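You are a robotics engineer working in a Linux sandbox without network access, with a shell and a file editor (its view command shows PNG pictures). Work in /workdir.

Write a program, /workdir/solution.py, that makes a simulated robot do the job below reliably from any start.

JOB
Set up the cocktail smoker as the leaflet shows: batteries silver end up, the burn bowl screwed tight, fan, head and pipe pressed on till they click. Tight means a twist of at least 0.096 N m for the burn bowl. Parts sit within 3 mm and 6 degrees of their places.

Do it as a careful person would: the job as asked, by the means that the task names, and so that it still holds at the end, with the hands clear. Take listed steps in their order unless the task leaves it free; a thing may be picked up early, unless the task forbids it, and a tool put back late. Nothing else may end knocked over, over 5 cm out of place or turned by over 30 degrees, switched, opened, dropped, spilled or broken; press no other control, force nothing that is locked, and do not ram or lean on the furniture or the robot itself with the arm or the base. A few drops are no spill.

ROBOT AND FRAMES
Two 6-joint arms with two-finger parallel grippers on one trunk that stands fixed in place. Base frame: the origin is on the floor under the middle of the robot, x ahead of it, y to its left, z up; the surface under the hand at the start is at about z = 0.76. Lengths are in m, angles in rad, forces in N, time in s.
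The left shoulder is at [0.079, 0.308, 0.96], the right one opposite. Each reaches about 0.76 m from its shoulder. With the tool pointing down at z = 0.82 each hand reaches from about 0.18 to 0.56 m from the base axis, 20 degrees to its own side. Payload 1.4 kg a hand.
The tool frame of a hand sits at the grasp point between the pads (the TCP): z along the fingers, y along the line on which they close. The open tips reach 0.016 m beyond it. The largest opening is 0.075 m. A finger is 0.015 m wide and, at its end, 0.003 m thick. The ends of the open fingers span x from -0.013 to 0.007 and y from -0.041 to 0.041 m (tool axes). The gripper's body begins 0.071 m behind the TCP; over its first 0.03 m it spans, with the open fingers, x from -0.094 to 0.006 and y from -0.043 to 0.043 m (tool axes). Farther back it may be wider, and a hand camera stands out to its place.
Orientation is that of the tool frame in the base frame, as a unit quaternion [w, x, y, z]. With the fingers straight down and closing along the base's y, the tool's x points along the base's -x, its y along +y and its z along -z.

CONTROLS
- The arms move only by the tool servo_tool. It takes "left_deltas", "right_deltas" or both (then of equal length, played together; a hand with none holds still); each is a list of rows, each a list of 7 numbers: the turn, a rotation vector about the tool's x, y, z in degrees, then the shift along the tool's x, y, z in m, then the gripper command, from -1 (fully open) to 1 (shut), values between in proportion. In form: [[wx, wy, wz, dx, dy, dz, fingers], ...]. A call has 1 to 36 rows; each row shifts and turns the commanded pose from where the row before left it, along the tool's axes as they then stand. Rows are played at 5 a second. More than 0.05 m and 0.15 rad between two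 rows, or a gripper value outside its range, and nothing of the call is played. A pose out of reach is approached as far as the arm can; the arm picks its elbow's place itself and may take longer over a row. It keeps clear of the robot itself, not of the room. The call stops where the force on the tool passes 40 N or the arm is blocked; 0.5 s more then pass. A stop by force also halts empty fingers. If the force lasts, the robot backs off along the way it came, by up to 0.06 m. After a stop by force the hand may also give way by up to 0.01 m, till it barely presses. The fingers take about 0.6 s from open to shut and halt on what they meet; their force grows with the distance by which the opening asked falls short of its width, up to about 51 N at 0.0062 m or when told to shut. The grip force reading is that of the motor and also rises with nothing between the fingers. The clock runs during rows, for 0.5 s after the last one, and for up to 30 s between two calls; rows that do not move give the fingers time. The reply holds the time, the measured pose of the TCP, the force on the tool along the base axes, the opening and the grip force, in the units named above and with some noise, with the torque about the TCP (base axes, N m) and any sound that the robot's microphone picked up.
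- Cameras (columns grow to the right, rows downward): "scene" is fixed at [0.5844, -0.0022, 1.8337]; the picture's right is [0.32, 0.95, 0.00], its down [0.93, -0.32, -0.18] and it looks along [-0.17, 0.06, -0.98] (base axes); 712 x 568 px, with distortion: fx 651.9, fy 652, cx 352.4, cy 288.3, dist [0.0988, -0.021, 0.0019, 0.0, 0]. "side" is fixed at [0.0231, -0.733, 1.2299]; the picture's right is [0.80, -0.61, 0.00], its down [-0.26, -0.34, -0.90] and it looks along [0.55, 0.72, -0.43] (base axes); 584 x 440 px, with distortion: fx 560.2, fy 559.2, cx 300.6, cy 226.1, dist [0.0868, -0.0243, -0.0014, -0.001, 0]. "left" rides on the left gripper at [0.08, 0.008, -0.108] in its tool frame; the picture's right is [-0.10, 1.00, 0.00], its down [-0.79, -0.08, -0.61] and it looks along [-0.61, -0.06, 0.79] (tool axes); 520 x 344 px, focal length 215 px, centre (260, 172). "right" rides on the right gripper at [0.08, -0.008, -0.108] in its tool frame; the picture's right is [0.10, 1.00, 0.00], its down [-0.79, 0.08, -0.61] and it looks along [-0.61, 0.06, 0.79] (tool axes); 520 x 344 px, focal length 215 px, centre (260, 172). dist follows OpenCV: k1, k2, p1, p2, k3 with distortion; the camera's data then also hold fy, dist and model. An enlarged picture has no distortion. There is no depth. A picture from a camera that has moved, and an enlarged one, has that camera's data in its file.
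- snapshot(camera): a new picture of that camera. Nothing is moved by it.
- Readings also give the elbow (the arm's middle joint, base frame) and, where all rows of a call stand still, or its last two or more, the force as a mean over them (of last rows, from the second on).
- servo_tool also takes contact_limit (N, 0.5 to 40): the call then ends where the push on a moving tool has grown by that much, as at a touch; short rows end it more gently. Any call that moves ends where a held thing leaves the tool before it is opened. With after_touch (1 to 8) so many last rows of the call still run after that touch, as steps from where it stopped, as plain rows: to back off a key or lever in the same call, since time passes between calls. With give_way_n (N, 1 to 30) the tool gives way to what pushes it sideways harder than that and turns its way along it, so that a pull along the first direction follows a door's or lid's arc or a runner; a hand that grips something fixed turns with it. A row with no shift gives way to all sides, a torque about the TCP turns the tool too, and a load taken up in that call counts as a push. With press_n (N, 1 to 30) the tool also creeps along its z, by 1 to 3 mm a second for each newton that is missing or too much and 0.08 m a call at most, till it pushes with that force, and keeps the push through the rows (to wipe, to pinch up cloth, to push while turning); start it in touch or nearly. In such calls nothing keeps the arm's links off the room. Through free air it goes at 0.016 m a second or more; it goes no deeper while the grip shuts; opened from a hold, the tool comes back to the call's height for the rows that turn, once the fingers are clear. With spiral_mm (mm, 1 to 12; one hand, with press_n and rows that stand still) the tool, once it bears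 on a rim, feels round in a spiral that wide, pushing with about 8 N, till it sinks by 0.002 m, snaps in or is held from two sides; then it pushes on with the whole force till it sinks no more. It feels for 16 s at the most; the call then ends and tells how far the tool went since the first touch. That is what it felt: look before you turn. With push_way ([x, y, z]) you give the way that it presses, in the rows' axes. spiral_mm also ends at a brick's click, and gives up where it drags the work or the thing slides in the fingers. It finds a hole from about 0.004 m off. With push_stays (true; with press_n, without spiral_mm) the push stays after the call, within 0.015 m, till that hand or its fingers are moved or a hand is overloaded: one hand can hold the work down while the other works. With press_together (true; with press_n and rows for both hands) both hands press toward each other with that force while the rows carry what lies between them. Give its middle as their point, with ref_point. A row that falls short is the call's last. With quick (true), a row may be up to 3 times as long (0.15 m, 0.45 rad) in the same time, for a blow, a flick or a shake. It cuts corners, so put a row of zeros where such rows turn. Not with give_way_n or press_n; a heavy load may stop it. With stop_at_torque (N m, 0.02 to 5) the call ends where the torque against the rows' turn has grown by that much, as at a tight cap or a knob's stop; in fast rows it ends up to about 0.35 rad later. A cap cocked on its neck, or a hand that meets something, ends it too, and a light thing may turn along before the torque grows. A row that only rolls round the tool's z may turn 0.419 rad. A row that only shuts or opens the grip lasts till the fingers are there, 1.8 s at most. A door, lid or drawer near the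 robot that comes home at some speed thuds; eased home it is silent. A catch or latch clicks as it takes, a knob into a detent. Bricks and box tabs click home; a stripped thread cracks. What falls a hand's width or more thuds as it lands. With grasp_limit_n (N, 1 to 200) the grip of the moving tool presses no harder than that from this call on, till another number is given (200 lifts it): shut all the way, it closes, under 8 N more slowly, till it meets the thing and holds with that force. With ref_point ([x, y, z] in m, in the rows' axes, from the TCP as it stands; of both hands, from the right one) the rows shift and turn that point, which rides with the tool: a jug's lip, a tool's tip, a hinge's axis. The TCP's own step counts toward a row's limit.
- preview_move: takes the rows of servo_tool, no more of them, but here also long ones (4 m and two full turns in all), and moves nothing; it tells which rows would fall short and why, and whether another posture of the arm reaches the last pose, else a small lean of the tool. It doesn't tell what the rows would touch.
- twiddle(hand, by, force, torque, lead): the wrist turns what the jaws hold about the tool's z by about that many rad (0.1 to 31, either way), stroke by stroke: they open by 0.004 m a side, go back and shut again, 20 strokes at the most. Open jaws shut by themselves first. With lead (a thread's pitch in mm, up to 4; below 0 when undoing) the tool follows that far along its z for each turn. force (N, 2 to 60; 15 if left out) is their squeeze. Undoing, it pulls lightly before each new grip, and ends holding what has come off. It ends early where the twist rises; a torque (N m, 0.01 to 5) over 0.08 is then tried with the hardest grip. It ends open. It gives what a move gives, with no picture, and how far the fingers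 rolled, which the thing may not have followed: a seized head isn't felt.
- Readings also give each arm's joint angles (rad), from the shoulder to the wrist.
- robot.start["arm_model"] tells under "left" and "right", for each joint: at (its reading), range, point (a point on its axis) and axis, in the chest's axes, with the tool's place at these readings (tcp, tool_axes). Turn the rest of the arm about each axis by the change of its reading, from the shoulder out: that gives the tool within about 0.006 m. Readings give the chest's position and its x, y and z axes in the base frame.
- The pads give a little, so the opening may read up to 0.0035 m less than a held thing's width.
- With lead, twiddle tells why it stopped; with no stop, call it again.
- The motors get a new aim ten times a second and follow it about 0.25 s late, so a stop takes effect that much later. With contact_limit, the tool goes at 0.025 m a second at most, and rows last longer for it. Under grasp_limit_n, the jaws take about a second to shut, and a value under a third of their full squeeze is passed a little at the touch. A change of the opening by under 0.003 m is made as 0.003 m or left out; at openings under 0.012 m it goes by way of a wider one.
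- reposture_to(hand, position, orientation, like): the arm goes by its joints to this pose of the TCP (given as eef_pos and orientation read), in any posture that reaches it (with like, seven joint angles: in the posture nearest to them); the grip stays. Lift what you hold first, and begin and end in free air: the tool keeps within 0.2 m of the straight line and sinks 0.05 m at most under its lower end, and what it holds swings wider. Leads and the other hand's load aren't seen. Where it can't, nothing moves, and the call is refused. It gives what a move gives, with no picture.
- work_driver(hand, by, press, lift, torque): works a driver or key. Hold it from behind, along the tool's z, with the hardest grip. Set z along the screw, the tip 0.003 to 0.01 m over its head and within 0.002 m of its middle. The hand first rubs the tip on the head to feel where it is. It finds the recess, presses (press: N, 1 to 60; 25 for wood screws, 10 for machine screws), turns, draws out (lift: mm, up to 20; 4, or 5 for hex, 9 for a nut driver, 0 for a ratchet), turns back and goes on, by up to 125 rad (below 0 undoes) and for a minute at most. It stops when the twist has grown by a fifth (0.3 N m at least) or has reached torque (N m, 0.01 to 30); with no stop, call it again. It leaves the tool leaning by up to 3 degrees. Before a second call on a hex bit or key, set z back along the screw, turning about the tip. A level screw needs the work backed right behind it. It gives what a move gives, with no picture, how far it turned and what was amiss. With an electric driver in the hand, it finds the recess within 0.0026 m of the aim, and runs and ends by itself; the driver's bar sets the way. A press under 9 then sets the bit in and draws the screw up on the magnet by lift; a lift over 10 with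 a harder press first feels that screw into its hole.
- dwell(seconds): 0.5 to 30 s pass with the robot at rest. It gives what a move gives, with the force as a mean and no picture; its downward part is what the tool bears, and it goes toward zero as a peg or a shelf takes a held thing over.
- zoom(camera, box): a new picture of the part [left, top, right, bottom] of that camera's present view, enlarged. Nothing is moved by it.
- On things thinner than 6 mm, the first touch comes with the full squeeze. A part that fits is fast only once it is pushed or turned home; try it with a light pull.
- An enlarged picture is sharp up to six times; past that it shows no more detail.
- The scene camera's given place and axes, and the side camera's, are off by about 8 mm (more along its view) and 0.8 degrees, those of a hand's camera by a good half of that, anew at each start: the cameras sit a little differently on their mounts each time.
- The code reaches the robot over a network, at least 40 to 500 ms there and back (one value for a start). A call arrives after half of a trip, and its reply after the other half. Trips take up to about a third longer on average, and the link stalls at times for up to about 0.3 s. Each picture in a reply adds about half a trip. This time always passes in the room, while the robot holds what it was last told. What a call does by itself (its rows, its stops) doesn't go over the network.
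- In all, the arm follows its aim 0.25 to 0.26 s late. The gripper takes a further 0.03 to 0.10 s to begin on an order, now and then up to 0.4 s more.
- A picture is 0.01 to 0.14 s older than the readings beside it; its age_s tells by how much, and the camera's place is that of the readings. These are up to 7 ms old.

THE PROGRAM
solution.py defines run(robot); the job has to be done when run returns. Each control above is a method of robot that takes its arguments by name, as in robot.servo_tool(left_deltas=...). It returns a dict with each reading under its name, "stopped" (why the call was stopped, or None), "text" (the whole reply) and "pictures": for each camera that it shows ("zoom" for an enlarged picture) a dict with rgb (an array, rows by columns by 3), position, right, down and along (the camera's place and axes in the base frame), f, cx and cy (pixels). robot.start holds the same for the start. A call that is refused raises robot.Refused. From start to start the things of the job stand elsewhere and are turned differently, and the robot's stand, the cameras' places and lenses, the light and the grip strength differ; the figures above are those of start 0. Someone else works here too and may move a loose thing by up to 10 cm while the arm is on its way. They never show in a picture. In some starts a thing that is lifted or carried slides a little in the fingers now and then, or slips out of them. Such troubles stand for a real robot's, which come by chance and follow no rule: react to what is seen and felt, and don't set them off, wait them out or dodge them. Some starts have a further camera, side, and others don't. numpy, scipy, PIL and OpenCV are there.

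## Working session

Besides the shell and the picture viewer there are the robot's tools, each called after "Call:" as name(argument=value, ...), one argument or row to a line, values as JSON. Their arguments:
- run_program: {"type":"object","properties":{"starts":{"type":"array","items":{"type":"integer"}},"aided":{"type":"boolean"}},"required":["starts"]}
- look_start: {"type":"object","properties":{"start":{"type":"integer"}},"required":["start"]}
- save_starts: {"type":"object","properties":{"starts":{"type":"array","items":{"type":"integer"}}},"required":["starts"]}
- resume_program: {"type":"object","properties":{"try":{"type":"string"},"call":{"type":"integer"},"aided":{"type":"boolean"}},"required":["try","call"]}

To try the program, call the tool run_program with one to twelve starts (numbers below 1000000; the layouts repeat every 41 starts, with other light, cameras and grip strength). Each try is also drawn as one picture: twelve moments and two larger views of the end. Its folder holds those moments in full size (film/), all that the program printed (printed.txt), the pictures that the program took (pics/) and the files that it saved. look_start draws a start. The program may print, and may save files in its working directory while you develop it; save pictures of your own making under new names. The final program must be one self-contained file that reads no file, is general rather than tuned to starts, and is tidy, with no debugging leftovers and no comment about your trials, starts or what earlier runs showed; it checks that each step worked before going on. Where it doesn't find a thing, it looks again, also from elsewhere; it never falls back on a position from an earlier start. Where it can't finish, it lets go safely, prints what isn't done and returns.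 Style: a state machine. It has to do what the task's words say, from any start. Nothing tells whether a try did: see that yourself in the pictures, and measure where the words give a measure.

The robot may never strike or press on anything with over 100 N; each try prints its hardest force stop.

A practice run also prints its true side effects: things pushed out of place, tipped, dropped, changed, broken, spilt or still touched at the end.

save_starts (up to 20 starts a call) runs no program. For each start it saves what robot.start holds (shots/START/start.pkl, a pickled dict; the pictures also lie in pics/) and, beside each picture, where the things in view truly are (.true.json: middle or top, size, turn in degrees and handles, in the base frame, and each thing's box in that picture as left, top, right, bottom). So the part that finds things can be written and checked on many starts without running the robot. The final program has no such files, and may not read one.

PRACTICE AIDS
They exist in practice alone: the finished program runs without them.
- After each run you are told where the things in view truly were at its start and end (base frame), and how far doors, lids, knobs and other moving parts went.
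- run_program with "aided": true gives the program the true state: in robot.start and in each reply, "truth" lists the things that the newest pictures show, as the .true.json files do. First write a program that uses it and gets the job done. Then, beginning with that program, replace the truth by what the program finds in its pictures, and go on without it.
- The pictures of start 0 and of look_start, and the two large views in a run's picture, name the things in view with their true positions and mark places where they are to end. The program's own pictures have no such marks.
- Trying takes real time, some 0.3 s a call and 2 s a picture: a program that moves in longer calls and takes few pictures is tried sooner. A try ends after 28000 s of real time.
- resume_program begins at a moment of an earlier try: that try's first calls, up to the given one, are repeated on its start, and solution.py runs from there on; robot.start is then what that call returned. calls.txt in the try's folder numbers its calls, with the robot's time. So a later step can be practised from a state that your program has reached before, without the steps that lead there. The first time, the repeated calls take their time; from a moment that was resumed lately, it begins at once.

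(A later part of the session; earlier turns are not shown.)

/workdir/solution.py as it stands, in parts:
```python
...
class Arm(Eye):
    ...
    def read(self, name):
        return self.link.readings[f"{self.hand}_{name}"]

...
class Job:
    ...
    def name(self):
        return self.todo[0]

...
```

```bash
cd /workdir && sed -n 1640,1960p solution.py
```

```text
    LOST = auto()
    BACK_OFF = auto()
    SWAP = auto()
    PUT_DOWN = auto()
    GIVE_UP = auto()
    FINISH = auto()
    DONE = auto()


PATIENCE = {State.CHOOSE: 40, State.SCREW: 40, State.FIND: 8}    # visits to a state for one part


class Job:
    """The state machine. Each state is the method of its name, which returns the next state."""

    def __init__(self, robot):
        self.link = Link(robot)
        self.arms = self.link.arms
        self.room = Room(self.arms)
        self.sight = Sight(self.link, self.room)
        self.places = self.room.places
        self.todo, self.untouched = list(PARTS), set(PARTS)
        self.arm, self.plan, self.arc, self.twists, self.calibrated = self.arms["right"], Plan(), (0, 0), 0, False
        self.visits, self.failed, self.misses, self.doubts = Counter(), [], [], {}

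    def run(self, state=State.CHOOSE):
        while state is not State.DONE:
            self.visits[state] += 1
            if self.visits[state] > PATIENCE.get(state, 12):
                state = State.GIVE_UP
            elif self.arm.load and self.arm.width < self.part.width / 2 and state is not State.FINISH:
                state = State.LOST
            try:
                state = getattr(self, state.name.lower())()
            except Slipped:
                state = State.LOST
            except (Blocked, self.link.robot.Refused):
                state = State.BACK_OFF

    # ------------------------------------------------------------ what is known of the part in hand

    @property
    def name(self):
        return self.todo[0]

    @property
    def part(self):
        return PARTS[self.name]

    @property
    def shape(self):
        return SHAPES[self.name]

    @property
    def other(self):
        return next(arm for arm in self.arms.values() if arm is not self.arm)

    @property
    def goal(self):
        return self.places[self.part.base] @ shift(*self.part.seat)

    @property
    def held(self):
        return self.arm.tool @ self.arm.hold

    @property
    def height(self):
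        """How far the held part is over its seat, in millimetres."""
        return (self.held[2, 3] - self.goal[2, 3]) / MM

    @property
    def clicked(self):
        return self.link.heard.rfind("snap") > self.link.heard.rfind("pop")

    @property
    def missing(self):
        return [name for name in SEARCHES if name in self.todo and name not in (*self.places, self.arm.load)]

    def layouts(self, name):
        """The ways in which a thing may stand or lie, each with the poses of all that goes with it."""
        if name not in self.untouched:
            return [{name: rest} for rest in (UPRIGHT, *TUMBLED.get(name, ()))]
        for holder, seats in HOLDERS.items():
            if name in seats:
                return [{holder: UPRIGHT, **{rider: at for rider, at in seats.items() if rider in self.untouched}}]
        return [{name: UPRIGHT}]

    def relocate(self, change):
        """Corrects the place of the part, and of all that goes with it."""
        self.places.update({name: change @ self.places[name] for name in self.layouts(self.name)[0]})

    def set_board(self, B):
        """Takes the board, with all that is on it, to stand at B."""
        self.places["board"] = on_ground(B, TABLE)
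        self.places.setdefault("leaflet", self.places["board"])
        for name, part in PARTS.items():
            if name not in self.todo and part.base in self.places:
                self.places[name] = self.places[part.base] @ shift(*part.seat) @ shift(0, 0, -part.fall)

    def follow_board(self):
        """Takes the board's place from the working hand's camera, else from the other. Tells whether either sees it."""
        for arm in (self.arm, self.other):
            if self.sight.board_for(arm) is not None:
                self.set_board(self.sight.board_for(arm))
                return True
        return False

    def tool_for(self, P):
        """Tool pose that puts the held part at P; a round part may be turned in any way."""
        if not self.part.keyed:
            R = self.plan.put[:3, :3] @ self.arm.hold[:3, :3]
            P = pose(R if self.name == "ice" else rot(np.cross(R[:, 2], P[:3, 2])) @ R, P[:3, 3])
        return P @ inv(self.arm.hold)

    def rise(self, T, P):
        """How far the tool at T has to draw back for its tips to pass over the part at P."""
        return apply(P, self.shape.points)[:, 2].max() - apply(T, TIP)[2] + 0.012

    def pivoted(self, *degrees):
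        """The held part's pose, and its poses had it turned between the pads by each of these angles either way."""
        tool, axes = self.arm.tool, [self.arm.tool[:3, 1]] + [self.held[:3, 0]] * (self.name == "pipe")
        return [self.held] + [turned(self.held, rot(axis * way * angle), apply(tool, PAD))
                              for angle, way, axis in product(np.radians(degrees), (1, -1), axes)]

    def showing(self, T, P):
        """How much of the part at P the working hand's camera would see from the tool pose T."""
        view = self.sight.prospect(self.arm, T, (hand_shape(round(self.arm.opening)), T))
        return view.share(self.shape, P) if self.arm.slack(ik(self.arm.hand, T)) > 0.05 else 0

    def sighted(self, arm, name, guesses, reach, slack):
        """Where this hand's camera has a thing, or None. Less is asked of the fit after each setback."""
        view, rests = self.sight.look(arm, apply(guesses[0], SHAPES[name].points), reach), name in self.places
        glossy = name == "pipe" and rests and not upright(guesses[0])
        fit = self.sight.locate([view.matte() if glossy else view], name, guesses, reach, slack, rests)
        setbacks = min(self.visits[State.LOST] + self.visits[State.PUT_DOWN], 3)
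        return fit.pose if fit.support > 0.63 - 0.06 * setbacks else None

    def turn_round(self, slack):
        """Tells whether the part, or its holder if it has one, is seen to face the other way, and puts its place right."""
        name = next(iter(self.layouts(self.name)[0]))
        P = self.places[name]
        reverse = P @ pose(rz(np.pi)) if self.part.keyed else turned(P, rz(np.pi), apply(P, self.shape.middle))
        seen = self.sighted(self.arm, name, [P, reverse], 0.02, slack)
        if seen is None or gap(seen, reverse)[1] > 1:
            return False
        self.relocate(reverse @ inv(P))
        return True

    def measure(self, *searches):
        """Where both hands' cameras have the part with respect to the board, or None.

        Each search is a list of guesses and a reach; they are made in turn until one fits well.
        """
        P, least = None, 0.47
        for guesses, reach in searches:
            fit = self.sight.locate(self.sight.views_of(self.name, guesses[0], reach), self.name, guesses, reach, 2)
            if fit.support > least:
                P, least = fit.pose, fit.support + 0.06
            if fit.support > 0.57:
                break
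        return P

    def offset(self):
        """Where the held part's foot is, in millimetres from its seat."""
        P = self.measure(([self.held], 0.004))
        return (inv(self.goal) @ (self.held if P is None else P))[:3, 3] / MM

    # ------------------------------------------------------------ moves that several states make

    def close_on(self, arm, T, P, deeper=0.0):
        """Brings the open fingers to the tool pose T and shuts them on the part at P. Tells whether they hold it.

        They go on by deeper, unless they meet the table first.
        """
        for _ in range(2):
            arm.glide(backed(T, 0.004), 0.3)
            arm.adrift |= not arm.settle(backed(T, 0.004), PAD, 1.5 * MM)
            arm.glide(backed(T, -deeper), 0.1)
            if gap(arm.tool, T)[0] < 0.0045 + deeper:
                break
        else:
            return False
        arm.hold = inv(arm.tool) @ P
        arm.grip(0, self.part.squeeze)
        if -4 < arm.width - self.part.width < 2:
            return True
        arm.grip(self.part.width + 14)
        return False

    def let_go(self, P, *wider):
        """Sets the fingers wider than the part by these millimetres in turn, and draws them up. The part stays at P."""
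        arm, self.places[self.name] = self.arm, P
        arm.unload()
        for by in wider:
            arm.grip(self.part.width + by, 200 if by > 0 else self.part.squeeze)
        arm.glide(backed(arm.tool, self.rise(arm.tool, P)), 0.25)

    def bear_down(self, T, point, most):
        """Presses ever harder with a point of the tool until the part is home, as it is with the tool at T."""
        arm, force, start = self.arm, 0, self.arm.aimed
        give = arm.give(arm.joints, self.goal[:3, :3] @ [self.part.slant, 0, -1], point)
        while force < most and arm.play(start + np.outer(np.minimum(force + np.array([1, 2, 3, 4, 4, 4]), most), give)):
            force = min(force + 4, most)
            x, y, z = (arm.tool - T)[:3, 3] / MM
            home = self.clicked and "pop" not in self.link.heard if self.part.clicks else force > 4 and z < -0.1 * force
            if home or np.hypot(x, y) > 12:
                break
        arm.play(start + np.outer(np.linspace(0.8 * force, 0, int(force) // 4 + 2), give))
        arm.glide(moved(arm.tool, 0.002 * UP), 0.1)

    def round_bowl(self, start, end, height=0.0):
        """Joint angles that swing the hand round the bowl's axis from one angle to another."""
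        T, angles = self.tool_for(self.goal @ shift(0, 0, height)), np.linspace(start, end, int(abs(end - start) / 0.08) + 2)
        return [ik(self.arm.hand, turned(T, rz(angle), self.goal[:3, 3])) for angle in angles]

    def free_arc(self):
        """The angles between which the open hand can swing round the bowl."""
        arm, gauge = self.arm, self.room.gauge(self.arm, self.part.width + 14)

        def free(angle):
            q = self.round_bowl(angle, angle)[0]
            return arm.slack(q) > 0.12 and gauge(fk(arm.hand, q)) > 0.003

        return [[0.2 * way, *takewhile(free, way * np.arange(0.3, 0.95, 0.1))][-1] for way in (1, -1)]

    def regrip(self, angle, squeeze):
        """Opens the fingers, swings them round the bowl and shuts them again. Tells whether they hold it."""
        arm = self.arm
        arm.grip(self.part.width + 14)
        path = self.round_bowl(yaw_of(arm.tool @ inv(self.tool_for(self.goal))), angle)
        start, end = fk(arm.hand, path[0]), fk(arm.hand, path[-1])
        if np.linalg.norm((arm.tool - start)[:2, 3]) > 0.012:
            return False
        arm.follow([arm.joints, *path], 1.3)
        if gap(arm.tool, end)[0] > 0.003:
            arm.settle(end, PAD, 1.5 * MM)
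        arm.grip(0, squeeze)
        return abs(arm.width - self.part.width) < 2.5

    def stroke(self, start, end, pace, twist):
        """Turns the gripped bowl from one angle toward another. Tells whether it has met the twist on the way."""
        self.arm.follow(self.round_bowl(start, end), pace, stop_at_torque=twist)
        return "torque" in (self.link.readings["stopped"] or "") and abs(self.arm.width - self.part.width) < 2.5

    # ------------------------------------------------------------ states

    def choose(self):
        if not self.todo:
            return State.FINISH
        if "board" not in self.places or self.calibrated and self.name in self.missing:
            return State.FIND
        if not self.calibrated:
            return State.CALIBRATE
        if not self.arm.load:
            return State.APPROACH
        if self.plan.taker is self.other:
            return State.HAND_OVER
        if self.plan.put is None:
            return State.SWAP if self.plan.taker else State.PUT_DOWN
        return State.CARRY

    def find(self):
        """Looks for all that is missing or doubtful, from one place after another, asking less of each later view."""
        shunned = [p for p, q in combinations(self.misses, 2) if np.linalg.norm(p - q) < 0.02]
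        for count, view in enumerate(self.sight.overviews(self.arm)):
            if "board" not in self.places and self.sight.register(view):
                self.set_board(self.places["board"])
            for name in SEARCHES:
                if name in (*self.missing, *self.doubts):
                    self.doubts[name] = self.sight.survey(view, self.layouts(name), shunned, self.doubts.get(name, 0))
            self.doubts = {name: margin for name, margin in self.doubts.items() if 0 < margin < 0.25 - 0.04 * count}
            if "board" in self.places and not (self.calibrated and (self.missing or self.doubts)):
                return State.CHOOSE
        hopeless = ("board" not in self.places or self.name in self.missing) and not self.misses
        self.misses = []
        return State.GIVE_UP if hopeless else State.CHOOSE

    def calibrate(self):
        """Calibrates the arms and the scene camera on the board; all else is then looked for anew."""
        self.doubts.clear()
        for arm in self.arms.values():
            if not self.sight.calibrate(arm):
                self.places.clear()
                return State.FIND
            self.room.park(arm)
        for name in set(self.places) - {"board", "leaflet"}:
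            del self.places[name]
        self.sight.calibrate_scene()
        self.calibrated = True
        return State.FIND

    def approach(self):
        """Plans the grips, and finds the part exactly on the way down to it."""
        self.plan = Planner(self.room, self.name, self.goal, self.failed).best()
        P, pick, untouched = self.places[self.name], self.plan.pick, self.name in self.untouched
        if self.plan.cost == np.inf:
            return State.LOST
        self.arm = arm = self.plan.arm
        if gap(self.other.tool, pick)[0] < 0.25:
            self.room.park(self.other)
        arm.opening, lies, slack = min(self.part.width + 18, OPEN), abs(P[2, 2]) < 0.7, 0.7 if untouched else 4
        starts = [backed(pick, self.rise(pick, P) + up) for up in (0.025, 0.055, 0.085, 0.115)]
        self.room.travel(arm, max(starts, key=lambda T: min(self.showing(T, P), 0.6)))
        if (lies or untouched and self.part.keyed) and self.turn_round(slack):
            return State.APPROACH
        for reach in (0.02, 0.005):
            middle, seen = apply(P, self.shape.middle), self.sighted(arm, self.name, [P], reach, slack)
            if seen is None and reach > 0.01 and self.visits[State.LOST]:
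                seen = self.sighted(arm, self.name, [P], 2 * reach, slack)
            if seen is None or untouched and abs(apply(seen, self.shape.middle)[2] - middle[2]) > 0.013:
                self.failed.append(pick)
                return State.LOST
            yaw, slide = yaw_of(seen @ inv(P)), apply(seen, self.shape.middle) - middle
            change = moved(turned(UPRIGHT, rz(yaw * (lies or self.part.keyed)), middle), slide)
            self.relocate(change)
            self.places[self.name] = P = moved(turned(P, rz(yaw), middle), slide)
            pick = change @ pick
            if reach > 0.01:
                arm.glide(backed(pick, self.rise(pick, P)), 0.5)
            if self.showing(arm.tool, P) < 0.45:
                break
```

```bash
cd /workdir && sed -n 1960,2245p solution.py; python tools/sum.py 043_start100 | grep pipe
```

```text
                break
        self.plan = self.plan._replace(pick=pick)
        return State.GRASP

    def grasp(self):
        arm, P = self.arm, self.places[self.name]
        self.untouched.discard(self.name)
        if not self.close_on(arm, self.plan.pick, P, 0 if upright(P) else 0.004):
            self.failed.append(self.plan.pick)
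            arm.glide(backed(arm.tool, self.rise(arm.tool, P)), 0.3)
            return State.APPROACH
        arm.load, arm.bare = self.name, arm.sag
        del self.places[self.name]
        T = moved(arm.tool, 0.03 * UP)
        arm.glide(T, 0.25)
        arm.weigh(T)
        return State.CHOOSE

    def hand_over(self):
        """Holds the part out, and has the other hand find it and take it."""
        giver, taker, G, again = self.arm, self.plan.taker, self.plan.grip, self.visits[State.HAND_OVER] % 2 == 0
        self.room.park(taker)
        self.room.travel(giver, self.plan.meeting @ inv(giver.hold))
        taker.opening, guesses = self.part.width + 14, self.pivoted(*(7, 16, 28, 40)[:4 if again else 2])
        for reach, back, margin in ((0.035, 45, 0.055) if again else (0.02, 60, 0.04), (0.006, 30, 0.015)):
            self.room.travel(taker, guesses[0] @ G @ shift(0, 0, -back), margin)
            guesses = [self.sighted(taker, self.name, guesses, reach, 3)]
            if guesses[0] is None:
                return State.PUT_DOWN if again else State.HAND_OVER
            P = guesses[0]
            giver.hold = inv(giver.tool) @ P
            if taker.slack(ik(taker.hand, P @ G)) < 0.03:
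                return State.SWAP
        if not self.close_on(taker, P @ G, P):
            taker.glide(taker.tool @ shift(0, 0, -40), 0.3)
            return State.HAND_OVER if self.visits[State.HAND_OVER] % 4 else State.PUT_DOWN
        giver.unload()
        self.arm, taker.load, taker.bare = taker, self.name, taker.sag
        giver.grip(self.part.width + 14)
        giver.glide(giver.tool @ shift(0, 0, -50), 0.3)
        return State.CHOOSE

    def carry(self):
        """Puts the free hand where its camera sees the part's place from the side, and brings the part over it."""
        watcher, part = self.other, self.part
        tools = [self.tool_for(self.goal @ shift(0, 0, height)) for height in (part.sink + part.over, part.sink / 2)]
        T = self.sight.post(watcher, self.arm, tools, 0.15 if self.visits[State.CARRY] == 1 else -1)
        if T is None:
            self.room.park(watcher)
        elif gap(watcher.tool, T)[0] > 0.001 or watcher.opening < OPEN:
            watcher.opening = OPEN
            self.room.travel(watcher, T)
        self.room.travel(self.arm, tools[0])
        self.sight.boards.clear()
        return State.ALIGN

    def align(self):
        """Measures the held part against the board, and corrects until it hangs just over its entry.

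        If it has met the entry's edge more than once, it is tried a little to one side after another.
        """
        arm, was = self.arm, self.places["board"]
        if not self.follow_board():
            del self.places["board"]
            return State.FIND
        if gap(was, self.places["board"])[0] > 0.02:
            return State.CARRY
        tries = self.visits[State.INSERT]
        entry = self.goal @ shift(*rz(2.4 * tries) @ [self.part.seek * np.sqrt(max(tries - 1, 0)), 0, self.part.sink + 7])
        for turn in range(5):
            P = self.measure(*[([self.held], 0.005), (self.pivoted(7), 0.01), (self.pivoted(16, 28), 0.02)][turn == 0:])
            if P is None:
                return State.CARRY if self.visits[State.CARRY] % 2 else State.PUT_DOWN
            arm.hold = inv(arm.tool) @ P
            T = self.tool_for(entry)
            if arm.slack(ik(arm.hand, T)) < 0.05:
                return State.SWAP if self.name == "pipe" else State.PUT_DOWN
            near = np.linalg.norm((P - entry)[:2, 3]) < (0.25 + 0.14 * self.part.play + 0.2 * turn) * MM
            if turn and near and gap(arm.tool, T)[1] < 0.01 * self.part.play:
                break
            if gap(arm.tool, T)[0] > 0.005:
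                arm.glide(T, 0.3)
            if not arm.settle(T, arm.hold[:3, 3], 0.8 * MM):
                arm.glide(moved(T, 0.012 * UP), 0.3)
        return State.INSERT

    def insert(self):
        """Lowers the part until it bears lightly, and lifts it again if it has met the entry's edge."""
        arm, part = self.arm, self.part
        arm.lower((self.height - max(part.sink - 6.5, 0)) * MM, 0.012, 0 if part.fall else 2)
        self.sight.boards.clear()
        if self.name == "bowl":
            return State.THREAD
        deep = part.sink > 10
        if part.sink and self.height > max(part.sink - (5 if deep else 2.5), 3):
            x, y, z = self.offset()
            if z > part.sink - 3 if deep else z > part.sink - 2 and np.hypot(x, y) > 0.4 * self.visits[State.INSERT]:
                arm.glide(moved(arm.tool, 0.012 * UP), 0.2)
                return State.ALIGN if self.visits[State.INSERT] % 3 else State.CARRY
        if part.sink > 6.5:
            arm.glide(self.tool_for(self.goal), 0.12)
        return State.PRESS if part.push else State.RELEASE

    def press(self):
        """Presses the held part home. The pipe, which fingertips would slide off, is set anew if it hasn't clicked."""
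        self.bear_down(self.tool_for(self.goal), PAD, self.part.push)
        if self.name == "pipe" and not self.clicked and self.visits[State.PRESS] < 3:
            self.arm.glide(self.tool_for(self.goal @ shift(0, 0, self.part.sink + 12)), 0.12)
            return State.ALIGN
        return State.RELEASE

    def thread(self):
        """Turns the bowl, bearing down lightly, so that its thread catches. From then on it is gripped lower down."""
        arm, end = self.arm, self.free_arc()[1]
        arm.follow([arm.joints, *self.round_bowl(-0.1, end, 5)], 0.6, force=2)
        if self.offset()[2] > 6.5:
            arm.follow(self.round_bowl(end, 0, 8), 0.8)
            arm.glide(moved(arm.tool, 0.012 * UP), 0.2)
            return State.ALIGN
        arm.bare, arm.hold = arm.sag, inv(side_grip(apply(self.goal, 7 * MM * UP), self.plan.put[:3, :3])) @ self.goal
        arm.unload()
        self.arc = self.free_arc()
        self.places[self.name] = self.goal
        return State.SCREW

    def screw(self):
        """One long stroke, with a grip so light that it slips before the thread can strip."""
        if not self.regrip(self.arc[0], 18):
            return State.RECENTRE
        return State.TIGHTEN if self.stroke(*self.arc, 1.1, 0.1) else State.SCREW

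    def tighten(self):
        """One short, firmer stroke. The bowl is tight once three in a row have met the twist."""
        angle = min(self.arc[0], 0.3)
        if not self.regrip(angle, 26):
            return State.RECENTRE
        self.twists = self.twists + 1 if self.stroke(angle, angle - 0.5, 0.8, TWIST) else 0
        return (State.SCREW, State.TIGHTEN, State.TIGHTEN, State.RELEASE)[self.twists]

    def recentre(self):
        """Lifts the open fingers off the bowl and sets them round it anew."""
        arm, self.twists = self.arm, self.twists % 3
        arm.grip(self.part.width + 18)
        arm.glide(moved(arm.tool, 0.03 * UP), 0.3)
        arm.glide(moved(self.tool_for(self.goal), 0.035 * UP), 0.6)
        self.sight.boards.clear()
        self.follow_board()
        arm.glide(self.tool_for(self.goal), 0.3)
        return State.TIGHTEN if self.twists else State.SCREW

    def release(self):
        """Lets go. Inside the glass the fingers close again once the ice is down, or their backs would lift the glass."""
        self.let_go(self.goal, *((3, -10) if self.name == "ice" else [8]))
        return State.CHECK

    def check(self):
        """Measures the part in its place. If it stands proud it is pressed again; if it is askew it is set anew.

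        If the ice lies too high, the glass is checked once more.
        """
        part = self.part
        self.arm.grip(OPEN)
        self.sight.boards.clear()
        seat = self.goal @ shift(0, 0, -part.fall)
        P = self.measure(([seat], 0.008))
        if P is None:
            leans = 0 * UP, *circle(0.14, 6)[0], *circle(0.3, 6)[0]
            perches = [seat @ shift(0, 0, part.sink) @ pose(rot(lean)) for lean in leans]
            P = seat if self.clicked else self.measure((perches, 0.02))
        if P is None:
            return State.LOST
        x, y, z = (inv(seat) @ P)[:3, 3] / MM
        askew = np.hypot(x, y) > part.play + 1 or P[2, 2] < np.cos(0.09) and self.name != "ice"
        if self.name == "bowl":
            if z > part.play:
                return State.RECENTRE
        elif not self.clicked and (askew or z > (part.sink + 0.5 if part.crown else part.play)):
            self.places[self.name] = P
            return State.APPROACH
        elif part.crown and (z > part.play or part.clicks and not self.clicked and self.visits[State.POKE] < 3):
            return State.POKE
        if self.name == "head":
            self.sight.landmark = HEADED_BOARD
        self.places[self.todo.pop(0)] = seat
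        self.visits, self.failed, self.misses, self.link.heard = Counter(), [], [], ""
        if part.fall and z > 1.5:
            self.todo.insert(0, part.base)
            return State.CHECK
        return State.CHOOSE

    def poke(self):
        """Presses the part home with the tips of the shut fingers."""
        arm, part = self.arm, self.part
        self.follow_board()
        self.places[self.name] = self.goal
        crown = apply(self.goal, np.array(part.crown) * MM)
        tilts = np.radians(np.arange(10, 56, 5))
        tools = np.array([pose(tool_axes(bearing(arm.hand, crown), tilt), crown) @ pose(p=-TIP) for tilt in tilts])
        T = tools[(strain(arm, tools, 0.02) + 5 * tilts).argmin()]
        arm.opening = 0.0
        self.room.travel(arm, moved(T, 0.03 * UP), 0.01)
        arm.glide(moved(T, 0.01 * UP), 0.3)
        arm.settle(moved(T, 0.01 * UP), TIP, MM)
        arm.lower(0.008, 0.012, 2)
        self.bear_down(T, TIP, HARDEST if part.push > 10 else 10)
        arm.glide(moved(arm.tool, 0.03 * UP), 0.3)
        return State.CHECK

    def lost(self):
        """The part isn't where it was thought to be, or has left the fingers. At times it is sought off its holder."""
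        arm = self.arm
        if arm.load:
            arm.unload()
            arm.glide(moved(arm.tool, 0.03 * UP), 0.5)
        if self.name in self.places:
            self.misses.append(apply(self.places[self.name], self.shape.middle))
        self.untouched.discard(self.name)
        if not self.visits[State.GRASP] and self.visits[State.LOST] % 3 != 2:
            self.untouched.add(self.name)
        for name in self.layouts(self.name)[0]:
            self.places.pop(name, None)
        return State.FIND

    def back_off(self):
        """An arm was stopped on its way, so the things on the table are looked for anew, and other grips are tried."""
        for arm in self.arms.values():
            arm.glide(moved(arm.tool, 0.03 * UP + 0.03 * unit(shoulder(arm.hand) - arm.tool[:3, 3])), 0.4)
        if self.arm.load and self.visits[State.BACK_OFF] % 2 == 0:
            return State.PUT_DOWN
        if self.plan.arm:
            self.failed.append(self.plan.pick)
        for name in self.untouched & set(self.todo):
            for member in self.layouts(name)[0]:
                self.places.pop(member, None)
        return State.FIND

    def swap(self):
        """The part sits so in the fingers that this hand can't put it in place, so the other hand is to take it."""
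        self.plan = Planner(self.room, self.name, self.goal, []).swapped(self.arm, self.other)
        return State.CHOOSE

    def put_down(self):
        """Sets the held part on a free spot of the table, from where it can be gripped afresh."""
        self.room.park(self.other)
        arm, bodies, width = self.arm, self.room.bodies(self.arm).values(), round(self.part.width + 10)
        rests = [UPRIGHT] * (self.name != "pipe") + TUMBLED.get(self.name, [])
        radius = np.linalg.norm(self.shape.box[1, :2])
        spots, rim = corners(np.arange(0.36 + radius, 0.6, 0.03), np.arange(-0.36, 0.37, 0.04), [TABLE]), circle(radius, 12)[0]
        rooms = [min(self.room.clearance(np.vstack([rim, rim / 2]) + spot + 0.008 * UP, bodies), 0.045)
                 - 0.05 * np.linalg.norm(spot - arm.tool[:3, 3]) for spot in spots]
        spots = spots[np.argsort(rooms)[::-max(self.visits[State.PUT_DOWN], 1)][:8]]
        places = np.array([pose(rz(yaw), spot) @ rest for spot, yaw, rest in product(spots, HEADINGS, rests)])
        drops = np.maximum(0.006 - headroom(hand_skin(width), places @ inv(arm.hold)), 0)
        tools = moved(places @ inv(arm.hold), drops[:, None] * UP)
        costs = strain(arm, tools, 0.03, self.room.gauge(arm, width)) + 300 * drops - 5 * places[:, 2, 2]
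        best = costs.argmin()
        if costs[best] == np.inf:
            raise Blocked
        self.room.travel(arm, moved(tools[best], 0.02 * UP))
        arm.lower(arm.tool[2, 3] - tools[best, 2, 3], 0.02, 2)
        self.let_go(places[best], 10)
        arm.glide(arm.tool @ shift(0, 0, -40), 0.25)
        return State.CHOOSE

    def give_up(self):
        if self.arm.load:
            with suppress(Slipped, Blocked, self.link.robot.Refused):
                self.put_down()
        return State.FINISH

    def finish(self):
        for arm in (self.arm, self.other):
            with suppress(Slipped, Blocked, self.link.robot.Refused):
                if not arm.load and arm.opening == 0:
                    arm.grip(arm.width + 10)
                    arm.glide(backed(arm.tool, 0.03), 0.3)
                self.room.park(arm)
        print("Not done: " + ", ".join(self.todo) if self.todo else "The smoker is set up.")
        return State.DONE


def run(robot):
    Job(robot).run()
  'pipe' t1086 a@606 (right 15.4 (20 33) (2 40)) (relay ([19.   -3.21 79.33]) (-29 48)) 0.72 0.76 0.82 g hand_over 0.66 0.70 c align MOVED[-1.8 -3.8 -0.4|8.7 -8.0 0.9] MOVED[18.2 0.5 1.6|-2.1 15.1 8.7] x2 0.43/2(-2.9 13.8 48.2) c align MOVED[3.0 -2.0 -0.5|-3.1 2.5 6.0] MOVED[35.3 -3.0 1.3|-7.1 40.6 20.1] x2 0.60/2(-8.8 39.5 55.4) SWAP@654 hand_over 0.79 0.71 SWAP@669 hand_over 0.71 0.74 c align x2 0.75/2(-0.3 -0.3 23.4) i p !['heard: snap'] r check 0.73/2(-0.5 1.1 -0.4)
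```

```bash
cd /workdir && python - <<'E'
import ast,re
s=open('solution.py').read()
t=ast.parse(s)
names=[n.id for n in ast.walk(t) if isinstance(n,ast.Name) and isinstance(n.ctx,ast.Load)]+[n.attr for n in ast.walk(t) if isinstance(n,ast.Attribute) and isinstance(n.ctx,ast.Load)]
used=set(names)
for n in ast.walk(t):
    if isinstance(n,(ast.Import,ast.ImportFrom)):
        for a in n.names:
            if (a.asname or a.name) not in used: print('unused import',a.name)
    if isinstance(n,(ast.FunctionDef,ast.ClassDef)) and n.name not in used and n.name.upper() not in used and not n.name.startswith('__'): print('unused def',n.name)
    if isinstance(n,ast.Name) and isinstance(n.ctx,ast.Store) and n.id not in used and n.id!='_': print('unused var',n.id,n.lineno)
    if isinstance(n,ast.Attribute) and isinstance(n.ctx,ast.Store) and n.attr not in used: print('unused attr',n.attr,n.lineno)
for f in ast.walk(t):
    if isinstance(f,ast.FunctionDef):
        st={n.id for n in ast.walk(f) if isinstance(n,ast.Name) and isinstance(n.ctx,ast.Store)}|{a.arg for a in f.args.args}
        ld={n.id for n in ast.walk(f) if isinstance(n,ast.Name) and isinstance(n.ctx,ast.Load)}
        u=st-ld-{'_','self'}
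        if u: print('local unused',f.name,u)
print('max line',max(map(len,s.splitlines())), sum(len(l)>130 for l in s.splitlines()))
print([l for l in s.splitlines() if re.search(r'open\(|print\(|truth|pickle|imwrite|start \d|trial',l)])
E
cp solution.py old/final_044.py
```

```text
max line 130 0
['        print("Not done: " + ", ".join(self.todo) if self.todo else "The smoker is set up.")']
```

Call:
run_program(
  starts=[20,21,22,23,24,25,26,27,28,29],
)

```text
start 20: the program ran to its end; ended at 963 s after 684 calls; force stops 0; side effects: none; picture: runs/044_start20/film.png
truly, at the start (base frame, m): battery middle [0.548, -0.221, 0.799], turned -91.0 degrees; battery middle [0.547, -0.273, 0.799], turned -91.0 degrees; oak pellet middle [0.546, -0.325, 0.789], turned -91.0 degrees; rocks glass middle [0.536, 0.226, 0.792], turned -123.0 degrees; ice ball middle [0.406, 0.202, 0.783], turned -67.0 degrees; smoke dome middle [0.673, 0.308, 0.825], turned -90.0 degrees; fan wheel middle [0.4, -0.2, 0.767], turned -110.0 degrees; smoker head middle [0.38, -0.308, 0.782], turned -108.0 degrees; burn bowl middle [0.46, -0.387, 0.773], turned -131.0 degrees; smoke pipe middle [0.648, -0.357, 0.815], turned 98.0 degrees; ice mould middle [0.406, 0.202, 0.765], turned -67.0 degrees; saucer middle [0.161, -0.826, 0.93], turned 175.0 degrees; smoker board middle [0.547, -0.006, 0.806], turned -95.0 degrees; hibiscus bottle middle [0.482, -0.731, 0.793], turned -2.0 degrees; top left island unit drawer middle [-0.072, -0.733, 0.783], slid to 0.0 (shut 0.0, open 0.475)
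truly, at the end (base frame, m): battery middle [0.552, -0.07, 0.829], turned -55.0 degrees; battery middle [0.532, -0.068, 0.829], turned -75.0 degrees; oak pellet middle [0.539, -0.107, 0.89], turned -64.0 degrees; rocks glass middle [0.552, 0.055, 0.812], turned -148.0 degrees; ice ball middle [0.553, 0.055, 0.81], turned -82.0 degrees; smoke dome middle [0.552, 0.055, 0.845], turned -114.0 degrees; fan wheel middle [0.539, -0.1, 0.849], turned -73.0 degrees; smoker head middle [0.54, -0.088, 0.857], turned -95.0 degrees; burn bowl middle [0.539, -0.106, 0.876], turned 86.0 degrees; smoke pipe middle [0.547, -0.005, 0.905], turned -94.0 degrees; saucer middle [0.161, -0.826, 0.93], turned 175.0 degrees; ice mould middle [0.406, 0.203, 0.765], turned -67.0 degrees
truly, parts that move: top left island unit drawer slides from 0 (shut) to 475 (open) mm: 0 at the start, 0 to 0 on the way, 0 at the end
The smoker is set up.

start 21: the program ran to its end; ended at 1162 s after 735 calls; force stops 0; side effects: none; picture: runs/044_start21/film.png
truly, at the start (base frame, m): battery middle [0.52, -0.195, 0.799], turned -74.0 degrees; battery middle [0.534, -0.245, 0.799], turned -74.0 degrees; oak pellet middle [0.548, -0.295, 0.789], turned -74.0 degrees; rocks glass middle [0.388, 0.165, 0.792], turned -119.0 degrees; ice ball middle [0.411, 0.332, 0.783], turned -55.0 degrees; smoke dome middle [0.639, 0.389, 0.825], turned -93.0 degrees; fan wheel middle [0.369, -0.131, 0.767], turned -84.0 degrees; smoker head middle [0.435, -0.226, 0.782], turned -68.0 degrees; burn bowl middle [0.452, -0.332, 0.773], turned -92.0 degrees; smoke pipe middle [0.636, -0.249, 0.815], turned 84.0 degrees; parts holder middle [0.534, -0.245, 0.774], turned -74.0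 degrees; smoker board middle [0.53, 0.079, 0.806], turned -86.0 degrees; ice mould middle [0.411, 0.332, 0.765], turned -55.0 degrees; parts holder middle [0.636, -0.25, 0.791], turned -96.0 degrees
truly, at the end (base frame, m): battery middle [0.544, 0.017, 0.829], turned -48.0 degrees; battery middle [0.524, 0.015, 0.829], turned -57.0 degrees; oak pellet middle [0.539, -0.021, 0.892], turned -36.0 degrees; rocks glass middle [0.527, 0.141, 0.812], turned -136.0 degrees; ice ball middle [0.526, 0.145, 0.81], turned -84.0 degrees; smoke dome middle [0.527, 0.141, 0.846], turned -119.0 degrees; fan wheel middle [0.536, -0.015, 0.849], turned -99.0 degrees; smoker head middle [0.536, -0.003, 0.858], turned -86.0 degrees; burn bowl middle [0.538, -0.021, 0.878], turned 134.0 degrees; smoke pipe middle [0.533, 0.08, 0.906], turned -86.0 degrees; saucer middle [0.274, -0.79, 0.93], turned -176.0 degrees; shot glass middle [0.09, -0.813, 0.95], turned -176.0 degrees; ice mould middle [0.411, 0.332, 0.765], turned -55.0 degrees
truly, parts that move: top left island unit drawer slides from 0 (shut) to 475 (open) mm: 0 at the start, 0 to 0 on the way, 0 at the end
The smoker is set up.

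start 22: the program ran to its end; ended at 1075 s after 750 calls; force stops 0; side effects: none; picture: runs/044_start22/film.png
truly, at the start (base frame, m): battery middle [0.491, -0.296, 0.799], turned -95.0 degrees; battery middle [0.487, -0.348, 0.799], turned -95.0 degrees; oak pellet middle [0.482, -0.4, 0.789], turned -95.0 degrees; rocks glass middle [0.564, 0.197, 0.792], turned -107.0 degrees; ice ball middle [0.561, 0.285, 0.783], turned -112.0 degrees; smoke dome middle [0.705, 0.244, 0.825], turned -59.0 degrees; fan wheel middle [0.422, -0.297, 0.767], turned -92.0 degrees; smoker head middle [0.358, -0.262, 0.782], turned -101.0 degrees; burn bowl middle [0.381, -0.427, 0.773], turned -117.0 degrees; smoke pipe middle [0.601, -0.384, 0.815], turned 76.0 degrees; parts holder middle [0.487, -0.348, 0.774], turned -95.0 degrees; smoker board middle [0.55, -0.053, 0.806], turned -97.0 degrees; parts holder middle [0.601, -0.385, 0.791], turned -104.0 degrees; ice mould middle [0.561, 0.285, 0.765], turned -112.0 degrees
truly, at the end (base frame, m): battery middle [0.553, -0.117, 0.829], turned -56.0 degrees; battery middle [0.533, -0.115, 0.829], turned -75.0 degrees; oak pellet middle [0.539, -0.152, 0.891], turned -76.0 degrees; rocks glass middle [0.557, 0.009, 0.812], turned -133.0 degrees; ice ball middle [0.559, 0.008, 0.81], turned -137.0 degrees; smoke dome middle [0.558, 0.009, 0.845], turned -85.0 degrees; fan wheel middle [0.539, -0.146, 0.849], turned -34.0 degrees; smoker head middle [0.541, -0.134, 0.857], turned -97.0 degrees; burn bowl middle [0.539, -0.152, 0.877], turned 109.0 degrees; smoke pipe middle [0.551, -0.052, 0.905], turned -97.0 degrees; parts holder middle [0.486, -0.35, 0.774], turned -95.0 degrees
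The smoker is set up.

start 23: the program ran to its end; ended at 1015 s after 747 calls; force stops 0; side effects: none; picture: runs/044_start23/film.png
truly, at the start (base frame, m): battery middle [0.542, -0.247, 0.799], turned -109.0 degrees; battery middle [0.525, -0.296, 0.799], turned -109.0 degrees; oak pellet middle [0.508, -0.345, 0.789], turned -109.0 degrees; rocks glass middle [0.461, 0.2, 0.792], turned -71.0 degrees; ice ball middle [0.477, 0.29, 0.783], turned -102.0 degrees; smoke dome middle [0.603, 0.271, 0.825], turned -88.0 degrees; fan wheel middle [0.389, -0.194, 0.767], turned -77.0 degrees; smoker head middle [0.362, -0.323, 0.782], turned -86.0 degrees; burn bowl middle [0.485, -0.432, 0.773], turned -112.0 degrees; smoke pipe middle [0.664, -0.378, 0.815], turned 115.0 degrees; parts holder middle [0.525, -0.296, 0.774], turned -109.0 degrees; smoker board middle [0.548, -0.026, 0.806], turned -97.0 degrees; ice mould middle [0.477, 0.29, 0.765], turned -102.0 degrees; parts holder middle [0.665, -0.379, 0.791], turned -65.0 degrees
truly, at the end (base frame, m): battery middle [0.551, -0.09, 0.829], turned -87.0 degrees; battery middle [0.531, -0.087, 0.829], turned -97.0 degrees; oak pellet middle [0.538, -0.126, 0.891], turned -66.0 degrees; rocks glass middle [0.555, 0.035, 0.812], turned -98.0 degrees; ice ball middle [0.555, 0.036, 0.81], turned -128.0 degrees; smoke dome middle [0.555, 0.035, 0.845], turned -113.0 degrees; fan wheel middle [0.538, -0.119, 0.849], turned -75.0 degrees; smoker head middle [0.539, -0.107, 0.857], turned -96.0 degrees; burn bowl middle [0.538, -0.125, 0.877], turned 102.0 degrees; smoke pipe middle [0.549, -0.024, 0.905], turned -95.0 degrees; saucer middle [0.137, -0.833, 0.93], turned 173.0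 degrees; ice mould middle [0.477, 0.29, 0.765], turned -102.0 degrees
The smoker is set up.

start 24: the program ran to its end; ended at 1044 s after 701 calls; force stops 0; side effects: none; picture: runs/044_start24/film.png
truly, at the start (base frame, m): battery middle [0.523, -0.2, 0.799], turned -87.0 degrees; battery middle [0.526, -0.252, 0.799], turned -87.0 degrees; oak pellet middle [0.528, -0.304, 0.789], turned -87.0 degrees; rocks glass middle [0.385, 0.175, 0.792], turned -82.0 degrees; ice ball middle [0.396, 0.344, 0.783], turned -94.0 degrees; smoke dome middle [0.576, 0.355, 0.825], turned -73.0 degrees; fan wheel middle [0.45, -0.184, 0.767], turned -82.0 degrees; smoker head middle [0.437, -0.277, 0.782], turned -76.0 degrees; burn bowl middle [0.424, -0.354, 0.773], turned -70.0 degrees; smoke pipe middle [0.634, -0.288, 0.815], turned 97.0 degrees; saucer middle [0.239, -0.797, 0.93], turned -180.0 degrees; shot glass middle [0.054, -0.808, 0.95], turned -180.0 degrees; smoker board middle [0.551, 0.054, 0.806], turned -90.0 degrees; top left island unit drawer middle [-0.001, -0.726, 0.783], slid to 0.0 (shut 0.0, open 0.475); ice mould middle [0.396, 0.344, 0.765], turned -94.0 degrees; hibiscus bottle middle [0.55, -0.674, 0.793], turned 3.0 degrees
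truly, at the end (base frame, m): battery middle [0.562, -0.009, 0.829], turned -63.0 degrees; battery middle [0.542, -0.01, 0.829], turned -59.0 degrees; oak pellet middle [0.553, -0.047, 0.891], turned -61.0 degrees; rocks glass middle [0.551, 0.116, 0.812], turned -99.0 degrees; ice ball middle [0.552, 0.115, 0.81], turned -121.0 degrees; smoke dome middle [0.552, 0.116, 0.845], turned -90.0 degrees; fan wheel middle [0.552, -0.041, 0.849], turned -72.0 degrees; smoker head middle [0.552, -0.029, 0.857], turned -90.0 degrees; burn bowl middle [0.552, -0.047, 0.877], turned 141.0 degrees; smoke pipe middle [0.552, 0.055, 0.905], turned -90.0 degrees; ice mould middle [0.396, 0.344, 0.765], turned -94.0 degrees; saucer middle [0.239, -0.797, 0.93], turned -180.0 degrees; shot glass middle [0.054, -0.808, 0.95], turned -180.0 degrees; top left island unit drawer middle [-0.001, -0.726, 0.783], slid to 0.0 (shut 0.0, open 0.475)
truly, parts that move: top left island unit drawer slides from 0 (shut) to 475 (open) mm: 0 at the start, 0 to 0 on the way, 0 at the end
The smoker is set up.

start 25: the program ran to its end; ended at 1158 s after 726 calls; force stops 0; side effects: none; picture: runs/044_start25/film.png
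truly, at the start (base frame, m): battery middle [0.539, -0.213, 0.799], turned -86.0 degrees; battery middle [0.543, -0.265, 0.799], turned -86.0 degrees; oak pellet middle [0.547, -0.317, 0.789], turned -86.0 degrees; rocks glass middle [0.469, 0.216, 0.792], turned -120.0 degrees; ice ball middle [0.443, 0.374, 0.783], turned -68.0 degrees; smoke dome middle [0.632, 0.337, 0.825], turned -65.0 degrees; fan wheel middle [0.423, -0.097, 0.767], turned -93.0 degrees; smoker head middle [0.452, -0.297, 0.782], turned -114.0 degrees; burn bowl middle [0.371, -0.241, 0.773], turned -82.0 degrees; smoke pipe middle [0.706, -0.322, 0.815], turned 66.0 degrees; saucer middle [0.212, -0.823, 0.93], turned 178.0 degrees; smoker board middle [0.552, 0.018, 0.806], turned -92.0 degrees; ice mould middle [0.443, 0.374, 0.765], turned -68.0 degrees; hibiscus bottle middle [0.527, -0.71, 0.793], turned 1.0 degrees; top left island unit drawer middle [-0.026, -0.743, 0.783], slid to 0.0 (shut 0.0, open 0.475); parts holder middle [0.543, -0.265, 0.774], turned -86.0 degrees
truly, at the end (base frame, m): battery middle [0.56, -0.046, 0.829], turned -54.0 degrees; battery middle [0.54, -0.045, 0.829], turned -71.0 degrees; oak pellet middle [0.55, -0.082, 0.891], turned -61.0 degrees; rocks glass middle [0.554, 0.079, 0.812], turned -139.0 degrees; ice ball middle [0.555, 0.08, 0.81], turned -98.0 degrees; smoke dome middle [0.554, 0.079, 0.845], turned -87.0 degrees; fan wheel middle [0.549, -0.076, 0.849], turned -110.0 degrees; smoker head middle [0.55, -0.064, 0.857], turned -92.0 degrees; burn bowl middle [0.549, -0.083, 0.877], turned 118.0 degrees; smoke pipe middle [0.553, 0.019, 0.905], turned -91.0 degrees; ice mould middle [0.443, 0.374, 0.765], turned -68.0 degrees;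 saucer middle [0.212, -0.823, 0.93], turned 178.0 degrees
truly, parts that move: top left island unit drawer slides from 0 (shut) to 475 (open) mm: 0 at the start, 0 to 0 on the way, 0 at the end
The smoker is set up.

start 26: the program ran to its end; ended at 969 s after 665 calls; force stops 0; side effects: none; picture: runs/044_start26/film.png
truly, at the start (base frame, m): battery middle [0.531, -0.145, 0.799], turned -67.0 degrees; battery middle [0.552, -0.193, 0.799], turned -67.0 degrees; oak pellet middle [0.572, -0.241, 0.789], turned -67.0 degrees; rocks glass middle [0.512, 0.274, 0.792], turned -91.0 degrees; ice ball middle [0.398, 0.276, 0.783], turned -102.0 degrees; smoke dome middle [0.548, 0.404, 0.825], turned -106.0 degrees; fan wheel middle [0.354, -0.046, 0.767], turned -84.0 degrees; smoker head middle [0.425, -0.244, 0.782], turned -86.0 degrees; burn bowl middle [0.426, -0.339, 0.773], turned -58.0 degrees; smoke pipe middle [0.688, -0.252, 0.815], turned 96.0 degrees; saucer middle [0.271, -0.794, 0.93], turned -176.0 degrees; ice mould middle [0.398, 0.276, 0.765], turned -102.0 degrees; smoker board middle [0.522, 0.078, 0.806], turned -86.0 degrees; top left island unit drawer middle [0.026, -0.739, 0.783], slid to 0.0 (shut 0.0, open 0.475); hibiscus bottle middle [0.573, -0.649, 0.793], turned 7.0 degrees; leaflet middle [0.697, 0.091, 0.905], turned -86.0 degrees
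truly, at the end (base frame, m): battery middle [0.537, 0.015, 0.829], turned -47.0 degrees; battery middle [0.516, 0.014, 0.829], turned -65.0 degrees; oak pellet middle [0.529, -0.022, 0.89], turned -37.0 degrees; rocks glass middle [0.517, 0.14, 0.812], turned -107.0 degrees; ice ball middle [0.518, 0.138, 0.81], turned -118.0 degrees; smoke dome middle [0.516, 0.139, 0.845], turned -123.0 degrees; fan wheel middle [0.528, -0.016, 0.849], turned -104.0 degrees; smoker head middle [0.528, -0.004, 0.857], turned -87.0 degrees; burn bowl middle [0.529, -0.022, 0.876], turned 165.0 degrees; smoke pipe middle [0.521, 0.079, 0.905], turned -85.0 degrees; saucer middle [0.271, -0.794, 0.93], turned -176.0 degrees; ice mould middle [0.398, 0.276, 0.765], turned -102.0 degrees; shot glass middle [0.087, -0.817, 0.95], turned -176.0 degrees
truly, parts that move: top left island unit drawer slides from 0 (shut) to 475 (open) mm: 0 at the start, 0 to 0 on the way, 0 at the end
The smoker is set up.

start 27: the program ran to its end; ended at 1056 s after 744 calls; force stops 0; side effects: none; picture: runs/044_start27/film.png
truly, at the start (base frame, m): battery middle [0.561, -0.228, 0.799], turned -109.0 degrees; battery middle [0.544, -0.278, 0.799], turned -109.0 degrees; oak pellet middle [0.528, -0.327, 0.789], turned -109.0 degrees; rocks glass middle [0.443, 0.166, 0.792], turned -134.0 degrees; ice ball middle [0.46, 0.255, 0.783], turned -125.0 degrees; smoke dome middle [0.622, 0.31, 0.825], turned -72.0 degrees; fan wheel middle [0.394, -0.089, 0.767], turned -77.0 degrees; smoker head middle [0.408, -0.271, 0.782], turned -104.0 degrees; burn bowl middle [0.401, -0.39, 0.773], turned -111.0 degrees; smoke pipe middle [0.691, -0.364, 0.815], turned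 69.0 degrees; saucer middle [0.137, -0.81, 0.93], turned 173.0 degrees; smoker board middle [0.551, -0.004, 0.806], turned -97.0 degrees; ice mould middle [0.46, 0.255, 0.765], turned -125.0 degrees; hibiscus bottle middle [0.461, -0.726, 0.793], turned -4.0 degrees; top left island unit drawer middle [-0.093, -0.709, 0.783], slid to 0.0 (shut 0.0, open 0.475)
truly, at the end (base frame, m): battery middle [0.554, -0.068, 0.829], turned -78.0 degrees; battery middle [0.534, -0.065, 0.829], turned -99.0 degrees; oak pellet middle [0.541, -0.104, 0.891], turned -86.0 degrees; rocks glass middle [0.558, 0.058, 0.812], turned -141.0 degrees; ice ball middle [0.559, 0.056, 0.81], turned -153.0 degrees; smoke dome middle [0.559, 0.057, 0.845], turned -99.0 degrees; fan wheel middle [0.54, -0.097, 0.849], turned -79.0 degrees; smoker head middle [0.542, -0.086, 0.857], turned -96.0 degrees; burn bowl middle [0.54, -0.103, 0.877], turned 103.0 degrees; smoke pipe middle [0.552, -0.003, 0.905], turned -96.0 degrees; saucer middle [0.137, -0.81, 0.93], turned 173.0 degrees
truly, parts that move: top left island unit drawer slides from 0 (shut) to 475 (open) mm: 0 at the start, 0 to 0 on the way, 0 at the end
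The smoker is set up.

start 28: the program ran to its end; ended at 1067 s after 743 calls; force stops 0; side effects: none; picture: runs/044_start28/film.png
truly, at the start (base frame, m): battery middle [0.507, -0.195, 0.799], turned -81.0 degrees; battery middle [0.515, -0.246, 0.799], turned -81.0 degrees; oak pellet middle [0.523, -0.297, 0.789], turned -81.0 degrees; rocks glass middle [0.412, 0.182, 0.792], turned -87.0 degrees; ice ball middle [0.436, 0.344, 0.783], turned -124.0 degrees; smoke dome middle [0.584, 0.288, 0.825], turned -97.0 degrees; fan wheel middle [0.356, -0.186, 0.767], turned -86.0 degrees; smoker head middle [0.38, -0.282, 0.782], turned -97.0 degrees; burn bowl middle [0.346, -0.352, 0.773], turned -110.0 degrees; smoke pipe middle [0.656, -0.329, 0.815], turned 84.0 degrees; parts holder middle [0.515, -0.246, 0.774], turned -81.0 degrees; smoker board middle [0.532, 0.009, 0.806], turned -94.0 degrees; ice mould middle [0.436, 0.344, 0.765], turned -124.0 degrees; parts holder middle [0.656, -0.33, 0.791], turned -96.0 degrees; leaflet middle [0.707, -0.004, 0.905], turned -94.0 degrees
truly, at the end (base frame, m): battery middle [0.538, -0.055, 0.829], turned -64.0 degrees; battery middle [0.518, -0.053, 0.829], turned -73.0 degrees; oak pellet middle [0.526, -0.091, 0.891], turned -64.0 degrees; rocks glass middle [0.537, 0.071, 0.812], turned -112.0 degrees; ice ball middle [0.539, 0.069, 0.81], turned -158.0 degrees; smoke dome middle [0.536, 0.071, 0.845], turned -120.0 degrees; fan wheel middle [0.525, -0.085, 0.849], turned -72.0 degrees; smoker head middle [0.527, -0.073, 0.857], turned -95.0 degrees; burn bowl middle [0.525, -0.091, 0.877], turned 93.0 degrees; smoke pipe middle [0.533, 0.01, 0.905], turned -93.0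 degrees; ice mould middle [0.436, 0.344, 0.765], turned -124.0 degrees; saucer middle [0.156, -0.816, 0.93], turned 176.0 degrees
The smoker is set up.

start 29: the program ran to its end; ended at 1551 s after 1169 calls; force stops 0; side effects: none; picture: runs/044_start29/film.png
truly, at the start (base frame, m): battery middle [0.534, -0.197, 0.799], turned -97.0 degrees; battery middle [0.528, -0.249, 0.799], turned -97.0 degrees; oak pellet middle [0.522, -0.301, 0.789], turned -97.0 degrees; rocks glass middle [0.464, 0.247, 0.792], turned -88.0 degrees; ice ball middle [0.474, 0.408, 0.783], turned -83.0 degrees; smoke dome middle [0.586, 0.355, 0.825], turned -86.0 degrees; fan wheel middle [0.424, -0.085, 0.767], turned -72.0 degrees; smoker head middle [0.408, -0.232, 0.782], turned -90.0 degrees; burn bowl middle [0.373, -0.3, 0.773], turned -86.0 degrees; smoke pipe middle [0.645, -0.286, 0.815], turned 88.0 degrees; saucer middle [0.226, -0.787, 0.93], turned 179.0 degrees; smoker board middle [0.549, 0.06, 0.806], turned -91.0 degrees; top left island unit drawer middle [-0.014, -0.712, 0.783], slid to 0.0 (shut 0.0, open 0.475); hibiscus bottle middle [0.539, -0.668, 0.793], turned 2.0 degrees; parts holder middle [0.528, -0.249, 0.774], turned -97.0 degrees
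truly, at the end (base frame, m): battery middle [0.556, -0.003, 0.829], turned -72.0 degrees; battery middle [0.536, -0.003, 0.829], turned -72.0 degrees; oak pellet middle [0.544, -0.039, 0.891], turned -59.0 degrees; rocks glass middle [0.548, 0.122, 0.812], turned -111.0 degrees; ice ball middle [0.548, 0.121, 0.81], turned -116.0 degrees; smoke dome middle [0.548, 0.122, 0.845], turned -109.0 degrees; fan wheel middle [0.545, -0.034, 0.849], turned -69.0 degrees; smoker head middle [0.545, -0.022, 0.857], turned -92.0 degrees; burn bowl middle [0.544, -0.04, 0.877], turned 176.0 degrees; smoke pipe middle [0.546, 0.062, 0.905], turned -91.0 degrees; saucer middle [0.226, -0.787, 0.93], turned 179.0 degrees; ice mould middle [0.474, 0.408, 0.765], turned -83.0 degrees
truly, parts that move: top left island unit drawer slides from 0 (shut) to 475 (open) mm: 0 at the start, 0 to 0 on the way, 0 at the end
The smoker is set up.
```

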